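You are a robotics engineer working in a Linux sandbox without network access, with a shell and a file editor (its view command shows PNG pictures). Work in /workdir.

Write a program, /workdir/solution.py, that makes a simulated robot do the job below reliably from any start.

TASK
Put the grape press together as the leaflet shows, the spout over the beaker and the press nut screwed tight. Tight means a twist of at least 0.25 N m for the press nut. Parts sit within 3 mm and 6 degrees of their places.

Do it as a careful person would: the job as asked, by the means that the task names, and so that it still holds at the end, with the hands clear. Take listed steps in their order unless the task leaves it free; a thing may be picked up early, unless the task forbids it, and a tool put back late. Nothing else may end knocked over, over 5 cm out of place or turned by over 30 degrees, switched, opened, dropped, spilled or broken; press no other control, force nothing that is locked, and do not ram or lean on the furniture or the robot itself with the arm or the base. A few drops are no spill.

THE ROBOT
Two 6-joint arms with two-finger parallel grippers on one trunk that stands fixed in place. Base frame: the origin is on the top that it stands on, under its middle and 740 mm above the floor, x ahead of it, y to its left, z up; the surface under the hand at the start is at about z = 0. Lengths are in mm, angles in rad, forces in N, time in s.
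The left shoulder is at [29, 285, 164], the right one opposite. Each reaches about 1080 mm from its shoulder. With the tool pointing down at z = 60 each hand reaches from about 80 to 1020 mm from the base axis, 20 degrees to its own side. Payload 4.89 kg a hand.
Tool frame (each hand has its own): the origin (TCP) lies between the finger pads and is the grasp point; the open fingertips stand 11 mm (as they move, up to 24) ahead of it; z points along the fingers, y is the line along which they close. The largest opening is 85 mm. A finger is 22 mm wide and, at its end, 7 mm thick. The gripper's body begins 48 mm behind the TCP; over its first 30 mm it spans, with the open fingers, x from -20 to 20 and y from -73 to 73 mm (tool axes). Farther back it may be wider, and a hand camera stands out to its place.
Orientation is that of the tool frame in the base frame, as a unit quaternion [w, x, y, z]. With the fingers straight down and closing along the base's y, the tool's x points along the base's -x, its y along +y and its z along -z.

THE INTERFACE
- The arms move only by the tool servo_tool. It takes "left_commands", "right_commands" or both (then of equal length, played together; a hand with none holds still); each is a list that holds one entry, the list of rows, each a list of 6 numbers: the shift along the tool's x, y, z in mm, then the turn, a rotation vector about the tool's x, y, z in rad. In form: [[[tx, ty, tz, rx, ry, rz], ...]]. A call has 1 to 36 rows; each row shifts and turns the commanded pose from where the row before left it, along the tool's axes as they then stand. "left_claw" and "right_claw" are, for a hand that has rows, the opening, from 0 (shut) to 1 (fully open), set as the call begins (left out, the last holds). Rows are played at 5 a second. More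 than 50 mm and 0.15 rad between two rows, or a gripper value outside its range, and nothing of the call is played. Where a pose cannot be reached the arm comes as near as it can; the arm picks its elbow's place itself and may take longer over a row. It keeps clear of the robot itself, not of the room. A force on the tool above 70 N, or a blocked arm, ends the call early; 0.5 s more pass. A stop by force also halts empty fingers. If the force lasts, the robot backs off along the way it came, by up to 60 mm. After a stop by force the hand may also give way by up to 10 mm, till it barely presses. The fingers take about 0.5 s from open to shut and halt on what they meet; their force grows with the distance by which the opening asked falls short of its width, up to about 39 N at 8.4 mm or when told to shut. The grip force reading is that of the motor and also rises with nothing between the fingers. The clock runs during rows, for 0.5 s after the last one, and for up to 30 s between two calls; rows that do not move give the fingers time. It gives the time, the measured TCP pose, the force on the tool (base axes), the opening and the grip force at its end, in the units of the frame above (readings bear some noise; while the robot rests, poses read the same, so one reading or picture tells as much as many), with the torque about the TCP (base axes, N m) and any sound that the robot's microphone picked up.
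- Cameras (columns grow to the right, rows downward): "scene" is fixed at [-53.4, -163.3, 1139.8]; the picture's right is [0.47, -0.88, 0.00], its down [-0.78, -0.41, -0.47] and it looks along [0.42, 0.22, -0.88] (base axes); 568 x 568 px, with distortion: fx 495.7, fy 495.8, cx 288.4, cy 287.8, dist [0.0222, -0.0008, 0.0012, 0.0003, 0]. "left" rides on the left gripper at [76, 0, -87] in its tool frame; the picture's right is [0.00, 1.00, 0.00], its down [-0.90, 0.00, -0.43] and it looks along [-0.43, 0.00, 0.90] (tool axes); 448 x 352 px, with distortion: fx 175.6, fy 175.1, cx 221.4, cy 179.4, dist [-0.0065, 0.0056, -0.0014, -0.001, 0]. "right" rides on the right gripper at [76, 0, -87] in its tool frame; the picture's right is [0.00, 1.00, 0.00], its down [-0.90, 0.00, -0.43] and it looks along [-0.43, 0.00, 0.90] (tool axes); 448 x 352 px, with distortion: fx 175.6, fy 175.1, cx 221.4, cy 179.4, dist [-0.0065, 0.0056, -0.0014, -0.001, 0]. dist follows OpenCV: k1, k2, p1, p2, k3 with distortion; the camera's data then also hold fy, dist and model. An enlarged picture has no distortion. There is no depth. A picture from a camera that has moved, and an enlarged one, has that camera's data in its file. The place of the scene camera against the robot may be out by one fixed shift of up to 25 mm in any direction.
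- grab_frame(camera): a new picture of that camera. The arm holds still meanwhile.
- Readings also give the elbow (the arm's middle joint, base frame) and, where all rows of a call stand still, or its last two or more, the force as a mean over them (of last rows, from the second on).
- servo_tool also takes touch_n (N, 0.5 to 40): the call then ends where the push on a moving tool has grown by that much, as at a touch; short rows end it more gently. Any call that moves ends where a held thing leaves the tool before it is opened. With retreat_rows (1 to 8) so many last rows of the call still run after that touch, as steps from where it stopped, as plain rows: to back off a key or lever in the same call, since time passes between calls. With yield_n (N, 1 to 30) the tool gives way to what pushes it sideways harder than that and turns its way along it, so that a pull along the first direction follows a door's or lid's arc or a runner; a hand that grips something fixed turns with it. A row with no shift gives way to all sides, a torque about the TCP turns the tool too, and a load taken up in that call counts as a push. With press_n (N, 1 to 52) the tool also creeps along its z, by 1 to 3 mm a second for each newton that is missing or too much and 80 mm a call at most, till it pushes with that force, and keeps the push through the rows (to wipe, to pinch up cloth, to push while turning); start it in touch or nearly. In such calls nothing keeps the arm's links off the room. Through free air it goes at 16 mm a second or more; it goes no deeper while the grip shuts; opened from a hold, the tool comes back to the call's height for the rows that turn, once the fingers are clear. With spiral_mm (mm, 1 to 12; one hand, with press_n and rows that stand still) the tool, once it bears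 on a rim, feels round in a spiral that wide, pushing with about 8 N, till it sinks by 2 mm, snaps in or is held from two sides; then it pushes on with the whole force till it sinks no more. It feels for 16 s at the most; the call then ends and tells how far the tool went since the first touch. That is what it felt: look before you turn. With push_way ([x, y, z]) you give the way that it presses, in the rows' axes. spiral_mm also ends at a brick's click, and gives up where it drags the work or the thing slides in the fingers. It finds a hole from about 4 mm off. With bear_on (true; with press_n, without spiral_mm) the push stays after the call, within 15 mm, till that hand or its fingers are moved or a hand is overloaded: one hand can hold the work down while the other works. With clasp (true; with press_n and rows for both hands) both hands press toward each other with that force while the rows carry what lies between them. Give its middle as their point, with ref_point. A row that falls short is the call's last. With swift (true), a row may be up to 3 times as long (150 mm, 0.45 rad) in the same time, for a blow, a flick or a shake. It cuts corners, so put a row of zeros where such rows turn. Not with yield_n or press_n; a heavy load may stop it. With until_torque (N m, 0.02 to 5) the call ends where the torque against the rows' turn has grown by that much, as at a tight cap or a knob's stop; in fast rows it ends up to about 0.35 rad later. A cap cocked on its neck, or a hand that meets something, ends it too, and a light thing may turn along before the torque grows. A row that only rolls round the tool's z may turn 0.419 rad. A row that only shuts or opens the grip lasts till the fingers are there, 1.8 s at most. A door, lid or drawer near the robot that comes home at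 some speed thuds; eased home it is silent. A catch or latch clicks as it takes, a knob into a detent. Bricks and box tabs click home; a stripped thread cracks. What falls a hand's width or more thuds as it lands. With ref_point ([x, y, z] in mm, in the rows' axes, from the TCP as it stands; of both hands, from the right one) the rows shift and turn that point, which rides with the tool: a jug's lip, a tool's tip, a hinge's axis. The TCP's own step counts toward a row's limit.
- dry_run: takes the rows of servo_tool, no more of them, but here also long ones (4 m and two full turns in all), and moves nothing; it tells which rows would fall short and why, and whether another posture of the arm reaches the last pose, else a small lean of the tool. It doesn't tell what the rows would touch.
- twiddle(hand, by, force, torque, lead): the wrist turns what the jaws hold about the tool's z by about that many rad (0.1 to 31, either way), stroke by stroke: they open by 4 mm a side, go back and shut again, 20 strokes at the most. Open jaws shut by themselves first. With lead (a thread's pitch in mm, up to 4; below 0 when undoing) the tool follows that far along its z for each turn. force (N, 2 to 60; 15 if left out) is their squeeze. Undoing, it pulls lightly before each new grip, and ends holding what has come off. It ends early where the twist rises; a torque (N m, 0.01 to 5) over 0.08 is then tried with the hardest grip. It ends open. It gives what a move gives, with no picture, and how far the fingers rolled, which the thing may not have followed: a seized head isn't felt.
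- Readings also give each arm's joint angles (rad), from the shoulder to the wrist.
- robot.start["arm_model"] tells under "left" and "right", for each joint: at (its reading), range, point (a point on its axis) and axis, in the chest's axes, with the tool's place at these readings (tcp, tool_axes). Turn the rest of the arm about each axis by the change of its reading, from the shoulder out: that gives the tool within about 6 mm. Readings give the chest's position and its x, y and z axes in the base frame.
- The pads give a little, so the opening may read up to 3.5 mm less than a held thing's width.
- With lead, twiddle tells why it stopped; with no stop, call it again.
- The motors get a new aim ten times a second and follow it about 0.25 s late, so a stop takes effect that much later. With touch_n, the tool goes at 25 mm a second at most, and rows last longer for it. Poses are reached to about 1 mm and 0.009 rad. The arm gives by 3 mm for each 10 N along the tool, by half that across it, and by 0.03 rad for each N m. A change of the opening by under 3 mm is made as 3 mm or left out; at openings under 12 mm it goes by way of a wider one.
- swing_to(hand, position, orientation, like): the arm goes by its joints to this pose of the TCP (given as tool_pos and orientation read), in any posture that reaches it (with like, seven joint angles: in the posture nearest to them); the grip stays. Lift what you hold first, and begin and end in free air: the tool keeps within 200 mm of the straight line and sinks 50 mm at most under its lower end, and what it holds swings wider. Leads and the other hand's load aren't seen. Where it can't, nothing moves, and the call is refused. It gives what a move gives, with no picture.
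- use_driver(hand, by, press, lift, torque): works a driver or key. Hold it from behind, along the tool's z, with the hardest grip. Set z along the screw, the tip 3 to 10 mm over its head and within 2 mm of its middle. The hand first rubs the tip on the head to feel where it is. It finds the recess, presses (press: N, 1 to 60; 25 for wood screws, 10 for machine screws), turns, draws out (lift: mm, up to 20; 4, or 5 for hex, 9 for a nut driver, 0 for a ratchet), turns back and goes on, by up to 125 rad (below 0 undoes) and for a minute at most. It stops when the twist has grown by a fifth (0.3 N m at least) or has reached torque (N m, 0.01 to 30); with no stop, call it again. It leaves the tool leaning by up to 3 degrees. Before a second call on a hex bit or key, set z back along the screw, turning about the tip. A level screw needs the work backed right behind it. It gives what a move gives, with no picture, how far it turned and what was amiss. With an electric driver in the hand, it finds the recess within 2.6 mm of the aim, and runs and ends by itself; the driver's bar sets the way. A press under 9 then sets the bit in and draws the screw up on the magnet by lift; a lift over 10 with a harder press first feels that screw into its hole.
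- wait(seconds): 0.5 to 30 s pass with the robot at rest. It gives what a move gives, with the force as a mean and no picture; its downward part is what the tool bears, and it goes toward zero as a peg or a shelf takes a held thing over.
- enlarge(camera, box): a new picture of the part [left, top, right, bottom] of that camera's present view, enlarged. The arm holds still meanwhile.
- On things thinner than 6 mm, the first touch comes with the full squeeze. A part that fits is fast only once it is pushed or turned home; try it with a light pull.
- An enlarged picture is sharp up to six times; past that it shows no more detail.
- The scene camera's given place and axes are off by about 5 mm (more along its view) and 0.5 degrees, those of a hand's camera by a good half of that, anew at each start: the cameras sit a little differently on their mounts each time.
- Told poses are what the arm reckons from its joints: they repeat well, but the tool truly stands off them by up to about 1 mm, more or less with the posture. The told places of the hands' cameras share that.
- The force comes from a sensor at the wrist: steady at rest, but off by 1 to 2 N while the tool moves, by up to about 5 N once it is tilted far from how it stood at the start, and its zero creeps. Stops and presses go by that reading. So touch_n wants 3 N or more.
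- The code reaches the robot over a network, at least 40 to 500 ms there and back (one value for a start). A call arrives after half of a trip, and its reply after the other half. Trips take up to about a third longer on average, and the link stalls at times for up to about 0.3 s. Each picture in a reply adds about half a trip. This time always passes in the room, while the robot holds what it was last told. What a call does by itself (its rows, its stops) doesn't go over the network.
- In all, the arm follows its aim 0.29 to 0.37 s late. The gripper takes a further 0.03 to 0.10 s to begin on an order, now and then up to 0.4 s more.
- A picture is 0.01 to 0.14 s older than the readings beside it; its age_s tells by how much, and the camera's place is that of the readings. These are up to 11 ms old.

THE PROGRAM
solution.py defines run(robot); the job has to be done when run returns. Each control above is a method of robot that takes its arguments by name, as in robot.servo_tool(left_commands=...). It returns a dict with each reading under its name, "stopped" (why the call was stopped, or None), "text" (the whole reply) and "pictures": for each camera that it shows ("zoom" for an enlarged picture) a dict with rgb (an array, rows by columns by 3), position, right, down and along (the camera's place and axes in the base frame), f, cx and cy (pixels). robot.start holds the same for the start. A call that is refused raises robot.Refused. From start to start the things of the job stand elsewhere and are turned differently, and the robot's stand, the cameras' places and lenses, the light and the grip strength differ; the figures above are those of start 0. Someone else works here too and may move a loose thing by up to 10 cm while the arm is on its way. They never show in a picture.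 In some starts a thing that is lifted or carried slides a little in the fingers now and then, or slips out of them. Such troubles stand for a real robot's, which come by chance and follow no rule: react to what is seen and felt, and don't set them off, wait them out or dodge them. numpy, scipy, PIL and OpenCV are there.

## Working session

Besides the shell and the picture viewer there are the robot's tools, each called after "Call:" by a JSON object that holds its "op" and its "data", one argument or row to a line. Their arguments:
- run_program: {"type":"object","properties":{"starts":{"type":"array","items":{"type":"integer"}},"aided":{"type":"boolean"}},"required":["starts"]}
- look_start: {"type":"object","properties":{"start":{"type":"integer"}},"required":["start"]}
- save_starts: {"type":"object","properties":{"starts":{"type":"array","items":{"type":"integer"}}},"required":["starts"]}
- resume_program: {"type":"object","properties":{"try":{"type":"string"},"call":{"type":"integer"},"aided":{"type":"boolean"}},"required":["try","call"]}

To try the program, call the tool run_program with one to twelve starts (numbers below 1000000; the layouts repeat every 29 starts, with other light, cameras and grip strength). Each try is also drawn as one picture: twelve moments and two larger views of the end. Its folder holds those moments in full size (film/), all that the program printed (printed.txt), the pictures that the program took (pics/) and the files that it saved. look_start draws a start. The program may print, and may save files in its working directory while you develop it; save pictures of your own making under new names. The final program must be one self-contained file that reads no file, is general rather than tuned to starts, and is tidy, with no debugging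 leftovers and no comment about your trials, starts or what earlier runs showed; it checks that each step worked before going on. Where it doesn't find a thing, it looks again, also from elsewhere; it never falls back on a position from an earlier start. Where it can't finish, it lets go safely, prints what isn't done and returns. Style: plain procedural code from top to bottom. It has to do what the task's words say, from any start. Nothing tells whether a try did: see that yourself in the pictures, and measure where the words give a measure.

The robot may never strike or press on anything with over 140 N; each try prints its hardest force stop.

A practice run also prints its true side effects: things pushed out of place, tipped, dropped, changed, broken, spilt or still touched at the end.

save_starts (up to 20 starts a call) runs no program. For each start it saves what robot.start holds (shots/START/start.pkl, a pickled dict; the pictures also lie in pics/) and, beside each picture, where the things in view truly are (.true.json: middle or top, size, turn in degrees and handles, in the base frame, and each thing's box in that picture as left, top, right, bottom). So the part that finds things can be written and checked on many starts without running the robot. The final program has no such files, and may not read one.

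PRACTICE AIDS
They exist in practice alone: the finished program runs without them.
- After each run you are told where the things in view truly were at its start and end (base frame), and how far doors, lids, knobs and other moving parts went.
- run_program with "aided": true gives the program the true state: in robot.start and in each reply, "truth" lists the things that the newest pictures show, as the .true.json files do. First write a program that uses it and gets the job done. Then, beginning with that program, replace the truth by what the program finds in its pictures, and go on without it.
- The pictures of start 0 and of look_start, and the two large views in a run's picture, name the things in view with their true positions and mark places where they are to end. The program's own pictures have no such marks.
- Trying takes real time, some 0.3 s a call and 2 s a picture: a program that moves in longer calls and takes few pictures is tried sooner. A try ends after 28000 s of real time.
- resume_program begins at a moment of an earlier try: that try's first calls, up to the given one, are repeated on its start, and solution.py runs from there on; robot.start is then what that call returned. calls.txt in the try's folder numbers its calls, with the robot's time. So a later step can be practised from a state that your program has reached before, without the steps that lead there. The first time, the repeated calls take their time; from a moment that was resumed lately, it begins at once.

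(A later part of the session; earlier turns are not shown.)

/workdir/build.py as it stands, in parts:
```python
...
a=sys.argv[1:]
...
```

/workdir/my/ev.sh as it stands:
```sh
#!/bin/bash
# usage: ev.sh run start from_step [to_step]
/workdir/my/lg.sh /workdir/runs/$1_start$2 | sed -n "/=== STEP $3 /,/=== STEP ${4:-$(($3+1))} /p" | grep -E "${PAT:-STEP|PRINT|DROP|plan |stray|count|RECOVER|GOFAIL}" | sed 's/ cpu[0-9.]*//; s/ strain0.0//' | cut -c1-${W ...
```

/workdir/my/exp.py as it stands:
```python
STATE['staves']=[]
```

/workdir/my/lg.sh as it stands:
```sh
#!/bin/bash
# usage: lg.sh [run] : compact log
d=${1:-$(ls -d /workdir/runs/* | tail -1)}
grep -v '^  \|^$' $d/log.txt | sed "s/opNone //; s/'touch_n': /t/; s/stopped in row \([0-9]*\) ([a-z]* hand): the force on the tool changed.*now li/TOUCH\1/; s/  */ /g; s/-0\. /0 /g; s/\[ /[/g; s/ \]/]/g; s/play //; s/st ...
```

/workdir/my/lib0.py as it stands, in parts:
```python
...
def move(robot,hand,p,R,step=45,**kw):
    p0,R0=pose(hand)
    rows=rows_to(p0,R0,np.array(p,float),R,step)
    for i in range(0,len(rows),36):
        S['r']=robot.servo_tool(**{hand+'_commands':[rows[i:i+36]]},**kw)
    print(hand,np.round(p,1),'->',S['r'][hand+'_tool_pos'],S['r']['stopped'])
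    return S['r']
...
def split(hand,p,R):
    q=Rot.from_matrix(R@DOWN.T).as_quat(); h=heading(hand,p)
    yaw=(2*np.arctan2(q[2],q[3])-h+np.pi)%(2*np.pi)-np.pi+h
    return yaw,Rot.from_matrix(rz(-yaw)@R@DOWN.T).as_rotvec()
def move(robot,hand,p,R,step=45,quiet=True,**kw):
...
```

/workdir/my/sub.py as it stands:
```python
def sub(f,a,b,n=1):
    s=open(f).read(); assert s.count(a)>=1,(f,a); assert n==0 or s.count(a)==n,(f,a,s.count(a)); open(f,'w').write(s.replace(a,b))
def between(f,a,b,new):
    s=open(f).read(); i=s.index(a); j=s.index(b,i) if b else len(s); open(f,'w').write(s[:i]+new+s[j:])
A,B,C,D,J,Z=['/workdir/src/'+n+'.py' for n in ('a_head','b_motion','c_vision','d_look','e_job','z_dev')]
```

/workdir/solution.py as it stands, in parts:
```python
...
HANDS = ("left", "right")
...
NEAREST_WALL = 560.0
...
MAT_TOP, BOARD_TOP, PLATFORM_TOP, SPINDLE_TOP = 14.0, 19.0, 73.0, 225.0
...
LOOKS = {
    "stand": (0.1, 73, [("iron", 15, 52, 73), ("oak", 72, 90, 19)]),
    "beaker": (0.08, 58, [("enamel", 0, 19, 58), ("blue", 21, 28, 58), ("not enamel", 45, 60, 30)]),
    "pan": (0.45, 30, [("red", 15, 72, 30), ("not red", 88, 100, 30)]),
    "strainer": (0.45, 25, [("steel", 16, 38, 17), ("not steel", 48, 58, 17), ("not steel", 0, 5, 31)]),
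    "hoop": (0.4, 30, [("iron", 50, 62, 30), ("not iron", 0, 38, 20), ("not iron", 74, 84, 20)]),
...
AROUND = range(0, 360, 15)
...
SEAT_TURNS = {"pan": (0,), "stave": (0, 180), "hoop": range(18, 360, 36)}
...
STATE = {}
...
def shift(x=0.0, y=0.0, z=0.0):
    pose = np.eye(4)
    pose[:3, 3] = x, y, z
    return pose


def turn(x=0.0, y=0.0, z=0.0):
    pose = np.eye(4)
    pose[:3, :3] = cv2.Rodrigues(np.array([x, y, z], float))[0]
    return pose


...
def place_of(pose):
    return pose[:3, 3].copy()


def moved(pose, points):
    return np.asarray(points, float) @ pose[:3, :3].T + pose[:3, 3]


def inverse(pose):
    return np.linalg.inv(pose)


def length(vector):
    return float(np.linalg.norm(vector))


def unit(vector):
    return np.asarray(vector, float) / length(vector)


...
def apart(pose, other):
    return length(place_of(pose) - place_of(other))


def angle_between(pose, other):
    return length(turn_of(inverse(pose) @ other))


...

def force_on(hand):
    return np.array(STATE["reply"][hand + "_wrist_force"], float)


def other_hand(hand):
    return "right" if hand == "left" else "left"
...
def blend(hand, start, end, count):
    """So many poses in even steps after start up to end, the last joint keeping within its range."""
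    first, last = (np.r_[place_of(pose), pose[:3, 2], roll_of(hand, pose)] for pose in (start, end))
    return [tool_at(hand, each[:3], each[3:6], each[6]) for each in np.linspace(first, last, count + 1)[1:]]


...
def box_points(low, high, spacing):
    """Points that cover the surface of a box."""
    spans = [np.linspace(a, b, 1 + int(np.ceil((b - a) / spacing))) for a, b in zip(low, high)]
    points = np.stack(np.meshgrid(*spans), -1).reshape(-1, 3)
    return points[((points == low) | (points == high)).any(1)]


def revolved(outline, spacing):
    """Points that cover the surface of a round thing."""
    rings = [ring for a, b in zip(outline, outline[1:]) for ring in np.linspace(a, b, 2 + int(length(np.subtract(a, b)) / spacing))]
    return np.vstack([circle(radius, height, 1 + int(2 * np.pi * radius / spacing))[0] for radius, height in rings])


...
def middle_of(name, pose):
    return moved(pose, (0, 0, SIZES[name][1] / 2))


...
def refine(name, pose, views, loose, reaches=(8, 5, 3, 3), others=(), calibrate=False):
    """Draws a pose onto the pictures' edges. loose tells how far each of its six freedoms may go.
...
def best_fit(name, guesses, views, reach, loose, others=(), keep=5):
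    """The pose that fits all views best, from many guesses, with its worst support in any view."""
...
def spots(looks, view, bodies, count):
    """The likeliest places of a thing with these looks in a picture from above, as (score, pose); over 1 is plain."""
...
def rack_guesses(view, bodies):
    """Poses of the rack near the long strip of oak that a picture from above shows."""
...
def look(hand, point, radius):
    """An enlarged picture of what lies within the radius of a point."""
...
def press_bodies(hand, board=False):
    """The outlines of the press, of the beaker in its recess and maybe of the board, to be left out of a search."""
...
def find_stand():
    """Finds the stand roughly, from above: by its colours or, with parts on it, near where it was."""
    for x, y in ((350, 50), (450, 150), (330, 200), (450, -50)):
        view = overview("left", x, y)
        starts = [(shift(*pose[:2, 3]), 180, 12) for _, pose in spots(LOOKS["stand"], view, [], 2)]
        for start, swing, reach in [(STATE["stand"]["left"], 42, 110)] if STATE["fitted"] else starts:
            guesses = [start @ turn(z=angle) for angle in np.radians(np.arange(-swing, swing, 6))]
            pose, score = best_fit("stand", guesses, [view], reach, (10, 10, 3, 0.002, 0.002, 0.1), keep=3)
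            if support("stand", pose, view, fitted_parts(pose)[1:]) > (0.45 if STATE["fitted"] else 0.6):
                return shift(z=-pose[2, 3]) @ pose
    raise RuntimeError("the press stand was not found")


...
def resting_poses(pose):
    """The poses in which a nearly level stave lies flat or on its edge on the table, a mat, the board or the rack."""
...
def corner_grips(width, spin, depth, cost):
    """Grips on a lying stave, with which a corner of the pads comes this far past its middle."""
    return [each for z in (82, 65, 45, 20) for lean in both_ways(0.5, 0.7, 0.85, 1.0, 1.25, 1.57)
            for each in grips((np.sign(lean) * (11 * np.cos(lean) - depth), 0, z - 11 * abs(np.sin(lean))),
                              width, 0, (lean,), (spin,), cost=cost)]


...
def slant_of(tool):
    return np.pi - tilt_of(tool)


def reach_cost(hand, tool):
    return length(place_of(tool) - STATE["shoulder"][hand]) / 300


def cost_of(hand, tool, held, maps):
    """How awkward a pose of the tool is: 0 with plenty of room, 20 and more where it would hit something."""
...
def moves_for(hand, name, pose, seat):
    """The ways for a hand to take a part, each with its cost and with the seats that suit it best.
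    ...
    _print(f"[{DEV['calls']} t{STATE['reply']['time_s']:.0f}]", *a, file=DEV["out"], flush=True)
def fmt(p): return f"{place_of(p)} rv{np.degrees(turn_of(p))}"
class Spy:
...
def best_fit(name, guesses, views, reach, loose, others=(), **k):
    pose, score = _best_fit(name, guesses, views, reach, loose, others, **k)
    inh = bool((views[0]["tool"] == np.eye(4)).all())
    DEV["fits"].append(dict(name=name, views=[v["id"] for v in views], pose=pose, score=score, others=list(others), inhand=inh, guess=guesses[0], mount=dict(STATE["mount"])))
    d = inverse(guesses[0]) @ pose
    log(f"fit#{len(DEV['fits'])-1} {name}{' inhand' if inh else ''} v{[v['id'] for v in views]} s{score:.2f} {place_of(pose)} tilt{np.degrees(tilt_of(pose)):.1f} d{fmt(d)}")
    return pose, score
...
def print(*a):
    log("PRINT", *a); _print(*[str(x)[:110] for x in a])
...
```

```bash
cd /workdir; cat runs/042_start98/printed.txt; PAT='.' W=170 my/ev.sh 042 98 17 20 | grep -E "STEP|PRINT|plan|sight|fit#.*block v" | head -40
```

```text
[0 t1688] === STEP 17 block 1
[4 t1696] sight block right [59.6 -245. 32.]
[7 t1699] fit#0 block v[2] s0.77 [54.1 -246.4 3.5] tilt7.8 d[-5.5 -1.4 -10.5] rv[4.1 8.6 121.8]
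[10 t1707] fit#1 block v[2, 3] s0.75 [55.8 -245.2 -1.5] tilt0.3 d[0.2 -2.8 -4.7] rv[-7.5 -0.9 -5.9]
[12 t1707] plan right block c3.1 dry2 at[56.2 -242. 26.9] z[0 -0.4 -0.9] roll-0.4 strain0.5 put[324.5 136.7 205.5] z[-0.3 -0.3 -0.9] roll0.1
[15 t1724] fit#2 block v[4] s0.87 [56.3 -244.8 0] tilt0.3 d[0.4 -0.5 1.5] rv[-0.2 -0.4 0.]
[40 t1764] fit#5 block v[6, 8] s0.76 [322.4 134.9 176.8] tilt0.5 d[-0.1 -0.5 -0.3] rv[0.3 -0.4 -2.7]
[40 t1764] === STEP 18 washer 0
[43 t1771] sight washer left [191.2 372.4 25.]
[51 t1780] plan left washer c3.4 dry2 at[196.1 372.1 47.6] z[-0.5 0.1 -0.8] roll0.3 strain0.4 put[328. 131.6 220.8] z[-0.5 0.3 -0.9] roll0.0
[80 t1837] === STEP 19 nut 0
[82 t1840] sight nut left [311.1 300.3 36.]
[90 t1854] plan left nut c1.9 dry2 at[316.6 302.5 46.5] z[-0.4 -0.1 -0.9] roll-0.0 put[325.9 132.3 247.8] z[-0.4 0.2 -0.9] roll0.1
```

```bash
cd /workdir; cat build.py; python3 build.py final; wc solution.py; python3 - <<'EOF'
import ast,re,collections
s=open('/workdir/solution.py').read(); t=ast.parse(s)
defs=[]
for n in t.body:
    if isinstance(n,ast.FunctionDef): defs.append(n.name)
    if isinstance(n,ast.Assign):
        for x in ast.walk(n.targets[0]):
            if isinstance(x,ast.Name): defs.append(x.id)
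c=collections.Counter(x.id for x in ast.walk(t) if isinstance(x,ast.Name) and isinstance(x.ctx,ast.Load))
print('unused',[d for d in defs if not c[d]])
for f in ast.walk(t):
    if isinstance(f,ast.FunctionDef):
        used={x.id for x in ast.walk(f) if isinstance(x,ast.Name) and isinstance(x.ctx,ast.Load)}
        st={x.id for x in ast.walk(f) if isinstance(x,ast.Name) and isinstance(x.ctx,ast.Store)}|{a.arg for a in f.args.args}
        u=[x for x in st-used if x!='_']
        if u: print(f.name,u)
L=s.split('\n'); print(collections.Counter(len(l)//5*5 for l in L if len(l)>115))
print([ (i+1,len(l)) for i,l in enumerate(L) if len(l)>120])
EOF
python3 -m pyflakes solution.py 2>&1 | head; grep -n -i -E "open\(|pickle|debug|trial|start[0-9 ]|layout|earlier run" solution.py
```

```text
# usage: build.py final | dev [last] [run_dir step]
import sys,glob,pickle,re
a=sys.argv[1:]
s=''.join(open(f).read().rstrip()+'\n\n\n' for f in sorted(glob.glob('/workdir/src/[a-y]_*.py'))).rstrip()+'\n'
if a[0] in('dev','exp'):
    exp=open('/workdir/my/exp.py').read() if a[0]=='exp' else None
    s+=open('/workdir/src/z_dev.py').read()
    s+=f"\nLAST={a[1] if len(a)>1 else 99}\n"
    if len(a)>2:
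        st=pickle.load(open(f'{a[2]}/state_{a[3]}.pkl','rb'))
        import numpy as np
        st['lens']={h:{**st['lens'][h],'rgb':np.zeros((352,448,0))} for h in ('left','right')}
        s+=f"RESUME=({a[3]},{pickle.dumps(st)!r})\n"
        print(re.search(r'\[(\d+) t\d+\] === STEP '+a[3]+' ',open(a[2]+'/log.txt').read())[0])
    else: s+="RESUME=None\n"
    import os
    s+=f"EXP={exp!r}\nDROPS={os.environ.get('DROPS','{}')}\nSEED={os.environ.get('SEED',0)}\n"
open('/workdir/solution.py','w').write(s)
compile(s,'solution.py','exec')
  2018  13221 100893 solution.py
unused ['force_on', 'run']
find_stand ['score']
Counter({115: 29, 120: 14, 125: 10, 130: 3})
[(364, 123), (388, 132), (397, 123), (520, 123), (678, 125), (999, 126), (1310, 121), (1329, 129), (1338, 121), (1348, 123), (1354, 134), (1384, 123), (1400, 128), (1448, 125), (1525, 125), (1528, 123), (1531, 133), (1535, 128), (1577, 124), (1590, 125), (1667, 125), (1694, 124), (1696, 123), (1957, 125), (1996, 122)]
python3.13: No module named pyflakes
214:    points = start + np.outer((np.arange(count) + 0.5) / count, end - start)
297:    """So many poses in even steps after start up to end, the last joint keeping within its range."""
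1126:            guesses = [start @ turn(z=angle) for angle in np.radians(np.arange(-swing, swing, 6))]
1647:    start = shift(*RUN_UP * unit(place_of(tool) - place_of(end))) @ tool
1657:    go(hand, shift(z=25) @ start @ inverse(tool) @ tool_pose(hand), step=8.0)
1993:    start = robot.start
```

```bash
cd /workdir; awk 'length>120{print FILENAME":"FNR": "$0}' src/[a-e]*.py
```

```text
src/b_motion.py:147:     between = [pose for start, end in zip(way, poses) for pose in blend(hand, start, end, 1 + int(apart(start, end) / 50))]
src/b_motion.py:171:     rings = [ring for a, b in zip(outline, outline[1:]) for ring in np.linspace(a, b, 2 + int(length(np.subtract(a, b)) / spacing))]
src/b_motion.py:180: GRIPPER_BODY = np.vstack([box_points((-20, -68, -80), (20, 68, -48), 10), box_points((-55, -17, -118), (-30, 17, -80), 10),
src/b_motion.py:303:         ways.append((excess + bow / 20, [pose for at, pose in enumerate(poses) if at in corners or (bow and at % 3 == 0)]))
src/c_vision.py:139:         edges += [(points + side * aside / np.linalg.norm(aside, axis=1, keepdims=True), ways) for side in (-radius, radius)]
src/c_vision.py:460:         way = np.c_[-np.sin(angles), np.cos(angles)] @ camera[:3, :2].T + rays * np.tan(chance.normal(0, 0.6, (len(rows), 1)))
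src/d_look.py:269:         guesses = rack_guesses(view, press_bodies(hand, board=True)) + ([] if STATE["rack"] is None else [STATE["rack"]])
src/d_look.py:288:     pose = refine("stave", guesses[np.argmax(scores)] @ shift(z=-50), views, (0.9, 0.9, 0.3, 0.01, 0.01, 0.005), (4, 3, 3), bars)
src/d_look.py:297:     level = shift(*middle_of("stave", pose)[:2], ground) @ turn(z=np.arctan2(pose[1, 2], pose[0, 2])) @ turn(y=np.pi / 2)
src/d_look.py:307:     """Looks closely for a stave about this point that is not known yet. Keeps its pose, and tells whether there is one."""
src/d_look.py:313:     fits += [(0.06, refine("stave", rest, views, (2, 2, 0.3, 0.004, 0.004, 0.03), (6, 4, 3), others)) for rest in resting_poses(pose)]
src/d_look.py:343:     far = sorted(itertools.product((130, 300, 460, 620), range(-500, 401, 180)), key=lambda place: length(place - near[0]))
src/d_look.py:359:     on_press = [pose for pose, middle in zip(STATE["strays"], middles) if length(middle[:2]) < 100 and middle[2] > PLATFORM_TOP]
src/e_job.py:45:     + corner_grips(26, 90, 3, 1.0) + corner_grips(26, 90, 9, 0.3) + corner_grips(9, 0, -6, 1.5) + corner_grips(9, 0, 6, 0.3),
src/e_job.py:122:             ends = [(0.0, STATE["stand"][hand] @ seat @ turn(z=np.radians(angle))) for angle in SEAT_TURNS.get(name, AROUND)]
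src/e_job.py:125:         ends = [(cost + cost_of(hand, end @ grip, fingers, putting) + 2 * slant_of(end @ grip), end) for cost, end in ends]
src/e_job.py:128:             if cost < 20 and len(seats) < 3 and all(angle_between(end, other) + apart(end, other) / 100 > 0.6 for _, other in seats):
src/e_job.py:132:             moves.append({**way, "cost": cost if direct else cost + 4 + slant_of(lying @ grip) ** 2, "hand": hand, "name": name,
src/e_job.py:174:             moves += [{"cost": 12 + effort + after + slant_of(tool) + distance / 100 + reach_cost(hand, tool), "hand": hand,
src/e_job.py:187:         moves = sorted([move for hand in HANDS for move in moves_for(hand, name, pose, seat)], key=lambda move: move["cost"])
src/e_job.py:264:     view = look(hand, moved(pose, (0, 0, 80 if standing else half)), min(radius if standing else max(radius, half), 85) + 20)
src/e_job.py:291:     sags = [angle * unit(np.cross(place_of(held), down)) for angle in np.arange(0, 0.21, 0.05)] if by_rim else [np.zeros(3)]
src/e_job.py:293:     loose = (2, 0.3, 2, 0.004, 0.1, 0.002) if flat else (2, 2, 4, 0.1, 0.1, 0.03) if by_rim else (2, 1, 2, 0.03, 0.1, 0.03)
src/e_job.py:554:         seen = [(name, *spots(LOOKS[name], view, press_bodies(hand, board=True), 1)[0]) for name in LOOKS if name != "stand"]
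src/e_job.py:593:                  shoulder={}, wall=NEAREST_WALL, stand={}, fitted=[], loose=[], rack=None, staves=[], strays=[], tried=[],
```

```bash
cd /workdir; cp -r src src_042; python3 - <<'EOF'
import sys; sys.path.insert(0,'my')
from sub import *
sub(B,'''def force_on(hand):
    return np.array(STATE["reply"][hand + "_wrist_force"], float)


''','')
sub(Z,'def fmt(p):','''def force_on(hand): return np.array(STATE["reply"][hand + "_wrist_force"], float)
def fmt(p):''')
sub(D,'pose, score = best_fit("stand", guesses, [view], reach, (10, 10, 3, 0.002, 0.002, 0.1), keep=3)','pose, _ = best_fit("stand", guesses, [view], reach, (10, 10, 3, 0.002, 0.002, 0.1), keep=3)')
sub(B,'''    between = [pose for start, end in zip(way, poses) for pose in blend(hand, start, end, 1 + int(apart(start, end) / 50))]
''','''    between = [pose for start, end in zip(way, poses)
               for pose in blend(hand, start, end, 1 + int(apart(start, end) / 50))]
''')
sub(B,'''    rings = [ring for a, b in zip(outline, outline[1:]) for ring in np.linspace(a, b, 2 + int(length(np.subtract(a, b)) / spacing))]
''','''    rings = [ring for a, b in zip(outline, outline[1:])
             for ring in np.linspace(a, b, 2 + int(length(np.subtract(a, b)) / spacing))]
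''')
sub(B,'''GRIPPER_BODY = np.vstack([box_points((-20, -68, -80), (20, 68, -48), 10), box_points((-55, -17, -118), (-30, 17, -80), 10),
                          box_points((62, -24, -115), (97, 24, -82), 10), revolved([(40, -100), (40, -160)], 12.0)])
''','''GRIPPER_BODY = np.vstack([box_points((-20, -68, -80), (20, 68, -48), 10),
                          box_points((-55, -17, -118), (-30, 17, -80), 10),
                          box_points((62, -24, -115), (97, 24, -82), 10),
                          revolved([(40, -100), (40, -160)], 12.0)])
''')
sub(B,'''        ways.append((excess + bow / 20, [pose for at, pose in enumerate(poses) if at in corners or (bow and at % 3 == 0)]))
''','''        poses = [pose for at, pose in enumerate(poses) if at in corners or (bow and at % 3 == 0)]
        ways.append((excess + bow / 20, poses))
''')
sub(C,'''        edges += [(points + side * aside / np.linalg.norm(aside, axis=1, keepdims=True), ways) for side in (-radius, radius)]
''','''        aside /= np.linalg.norm(aside, axis=1, keepdims=True)
        edges += [(points + side * aside, ways) for side in (-radius, radius)]
''')
sub(C,'''        way = np.c_[-np.sin(angles), np.cos(angles)] @ camera[:3, :2].T + rays * np.tan(chance.normal(0, 0.6, (len(rows), 1)))
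''','''        way = np.c_[-np.sin(angles), np.cos(angles)] @ camera[:3, :2].T
        way += rays * np.tan(chance.normal(0, 0.6, (len(rows), 1)))
''')
sub(D,'''        guesses = rack_guesses(view, press_bodies(hand, board=True)) + ([] if STATE["rack"] is None else [STATE["rack"]])
''','''        guesses = rack_guesses(view, press_bodies(hand, board=True))
        guesses += [] if STATE["rack"] is None else [STATE["rack"]]
''')
sub(D,'''    pose = refine("stave", guesses[np.argmax(scores)] @ shift(z=-50), views, (0.9, 0.9, 0.3, 0.01, 0.01, 0.005), (4, 3, 3), bars)
''','''    pose = guesses[np.argmax(scores)] @ shift(z=-50)
    pose = refine("stave", pose, views, (0.9, 0.9, 0.3, 0.01, 0.01, 0.005), (4, 3, 3), bars)
''')
sub(D,'''    level = shift(*middle_of("stave", pose)[:2], ground) @ turn(z=np.arctan2(pose[1, 2], pose[0, 2])) @ turn(y=np.pi / 2)
''','''    heading = np.arctan2(pose[1, 2], pose[0, 2])
    level = shift(*middle_of("stave", pose)[:2], ground) @ turn(z=heading) @ turn(y=np.pi / 2)
''')
sub(D,'''"""Looks closely for a stave about this point that is not known yet. Keeps its pose, and tells whether there is one."""''',
'''"""Looks closely about this point for a stave that is not known yet. Keeps it, and tells whether there is one."""''')
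sub(D,'''    fits += [(0.06, refine("stave", rest, views, (2, 2, 0.3, 0.004, 0.004, 0.03), (6, 4, 3), others)) for rest in resting_poses(pose)]
''','''    fits += [(0.06, refine("stave", rest, views, (2, 2, 0.3, 0.004, 0.004, 0.03), (6, 4, 3), others))
             for rest in resting_poses(pose)]
''')
sub(D,'''    far = sorted(itertools.product((130, 300, 460, 620), range(-500, 401, 180)), key=lambda place: length(place - near[0]))
''','''    far = itertools.product((130, 300, 460, 620), range(-500, 401, 180))
    far = sorted(far, key=lambda place: length(place - near[0]))
''')
sub(D,'''    on_press = [pose for pose, middle in zip(STATE["strays"], middles) if length(middle[:2]) < 100 and middle[2] > PLATFORM_TOP]
''','''    on_press = [pose for pose, middle in zip(STATE["strays"], middles)
                if length(middle[:2]) < 100 and middle[2] > PLATFORM_TOP]
''')
sub(J,'''    + corner_grips(26, 90, 3, 1.0) + corner_grips(26, 90, 9, 0.3) + corner_grips(9, 0, -6, 1.5) + corner_grips(9, 0, 6, 0.3),
''','''    + corner_grips(26, 90, 3, 1.0) + corner_grips(26, 90, 9, 0.3)
    + corner_grips(9, 0, -6, 1.5) + corner_grips(9, 0, 6, 0.3),
''')
sub(J,'''            ends = [(0.0, STATE["stand"][hand] @ seat @ turn(z=np.radians(angle))) for angle in SEAT_TURNS.get(name, AROUND)]
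''','''            ends = [(0.0, STATE["stand"][hand] @ seat @ turn(z=np.radians(angle)))
                    for angle in SEAT_TURNS.get(name, AROUND)]
''')
sub(J,'''        ends = [(cost + cost_of(hand, end @ grip, fingers, putting) + 2 * slant_of(end @ grip), end) for cost, end in ends]
''','''        ends = [(cost + cost_of(hand, end @ grip, fingers, putting) + 2 * slant_of(end @ grip), end)
                for cost, end in ends]
''')
sub(J,'''            if cost < 20 and len(seats) < 3 and all(angle_between(end, other) + apart(end, other) / 100 > 0.6 for _, other in seats):
                seats.append((cost, end))
''','''            if cost >= 20 or len(seats) == 3:
                break
            if all(angle_between(end, other) + apart(end, other) / 100 > 0.6 for _, other in seats):
                seats.append((cost, end))
''')
sub(J,'''            moves.append({**way, "cost": cost if direct else cost + 4 + slant_of(lying @ grip) ** 2, "hand": hand, "name": name,
                          "pose": lying, "direct": direct, "seats": [end for _, end in seats]})
''','''            cost += 0 if direct else 4 + slant_of(lying @ grip) ** 2
            moves.append({**way, "cost": cost, "hand": hand, "name": name, "pose": lying, "direct": direct,
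                          "seats": [end for _, end in seats]})
''')
sub(J,'''            moves += [{"cost": 12 + effort + after + slant_of(tool) + distance / 100 + reach_cost(hand, tool), "hand": hand,
                       "name": "stave", "pose": pose, "grip": inverse(pose) @ tool, "width": 0, "direct": False,
                       "seats": [away @ pose]} for effort, tool in zip(efforts, tools) if max(effort, after) < 20]
''','''            moves += [{"cost": 12 + effort + after + slant_of(tool) + distance / 100 + reach_cost(hand, tool),
                       "hand": hand, "name": "stave", "pose": pose, "grip": inverse(pose) @ tool, "width": 0,
                       "direct": False, "seats": [away @ pose]}
                      for effort, tool in zip(efforts, tools) if max(effort, after) < 20]
''')
sub(J,'''        moves = sorted([move for hand in HANDS for move in moves_for(hand, name, pose, seat)], key=lambda move: move["cost"])
''','''        moves = [move for hand in HANDS for move in moves_for(hand, name, pose, seat)]
        moves.sort(key=lambda move: move["cost"])
''')
sub(J,'''    view = look(hand, moved(pose, (0, 0, 80 if standing else half)), min(radius if standing else max(radius, half), 85) + 20)
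''','''    height, extent = (80, radius) if standing else (half, max(radius, half))
    view = look(hand, moved(pose, (0, 0, height)), min(extent, 85) + 20)
''')
sub(J,'''    sags = [angle * unit(np.cross(place_of(held), down)) for angle in np.arange(0, 0.21, 0.05)] if by_rim else [np.zeros(3)]
    flat = name == "stave" and held[2, 2] < -0.99
    loose = (2, 0.3, 2, 0.004, 0.1, 0.002) if flat else (2, 2, 4, 0.1, 0.1, 0.03) if by_rim else (2, 1, 2, 0.03, 0.1, 0.03)
''','''    sags, loose = [np.zeros(3)], (2, 1, 2, 0.03, 0.1, 0.03)
    if by_rim:
        sags = [angle * unit(np.cross(place_of(held), down)) for angle in np.arange(0, 0.21, 0.05)]
        loose = (2, 2, 4, 0.1, 0.1, 0.03)
    if name == "stave" and held[2, 2] < -0.99:
        loose = (2, 0.3, 2, 0.004, 0.1, 0.002)
''')
sub(J,'''        seen = [(name, *spots(LOOKS[name], view, press_bodies(hand, board=True), 1)[0]) for name in LOOKS if name != "stand"]
''','''        press = press_bodies(hand, board=True)
        seen = [(name, *spots(LOOKS[name], view, press, 1)[0]) for name in LOOKS if name != "stand"]
''')
sub(J,'''                 shoulder={}, wall=NEAREST_WALL, stand={}, fitted=[], loose=[], rack=None, staves=[], strays=[], tried=[],
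                 load=None, taken=None, released=None)
''','''                 shoulder={}, wall=NEAREST_WALL, stand={}, fitted=[], loose=[], rack=None, staves=[], strays=[],
                 tried=[], load=None, taken=None, released=None)
''')
EOF
awk 'length>120{print FILENAME":"FNR": "$0}' src/[a-e]*.py; python3 build.py final; python3 -c "import solution; print(len(solution.STEPS))"; cp solution.py final_043.py; cp -r src src_043; python3 -c "print([(s,s%29) for s in range(116,146)])"
```

```text
20
[(116, 0), (117, 1), (118, 2), (119, 3), (120, 4), (121, 5), (122, 6), (123, 7), (124, 8), (125, 9), (126, 10), (127, 11), (128, 12), (129, 13), (130, 14), (131, 15), (132, 16), (133, 17), (134, 18), (135, 19), (136, 20), (137, 21), (138, 22), (139, 23), (140, 24), (141, 25), (142, 26), (143, 27), (144, 28), (145, 0)]
```

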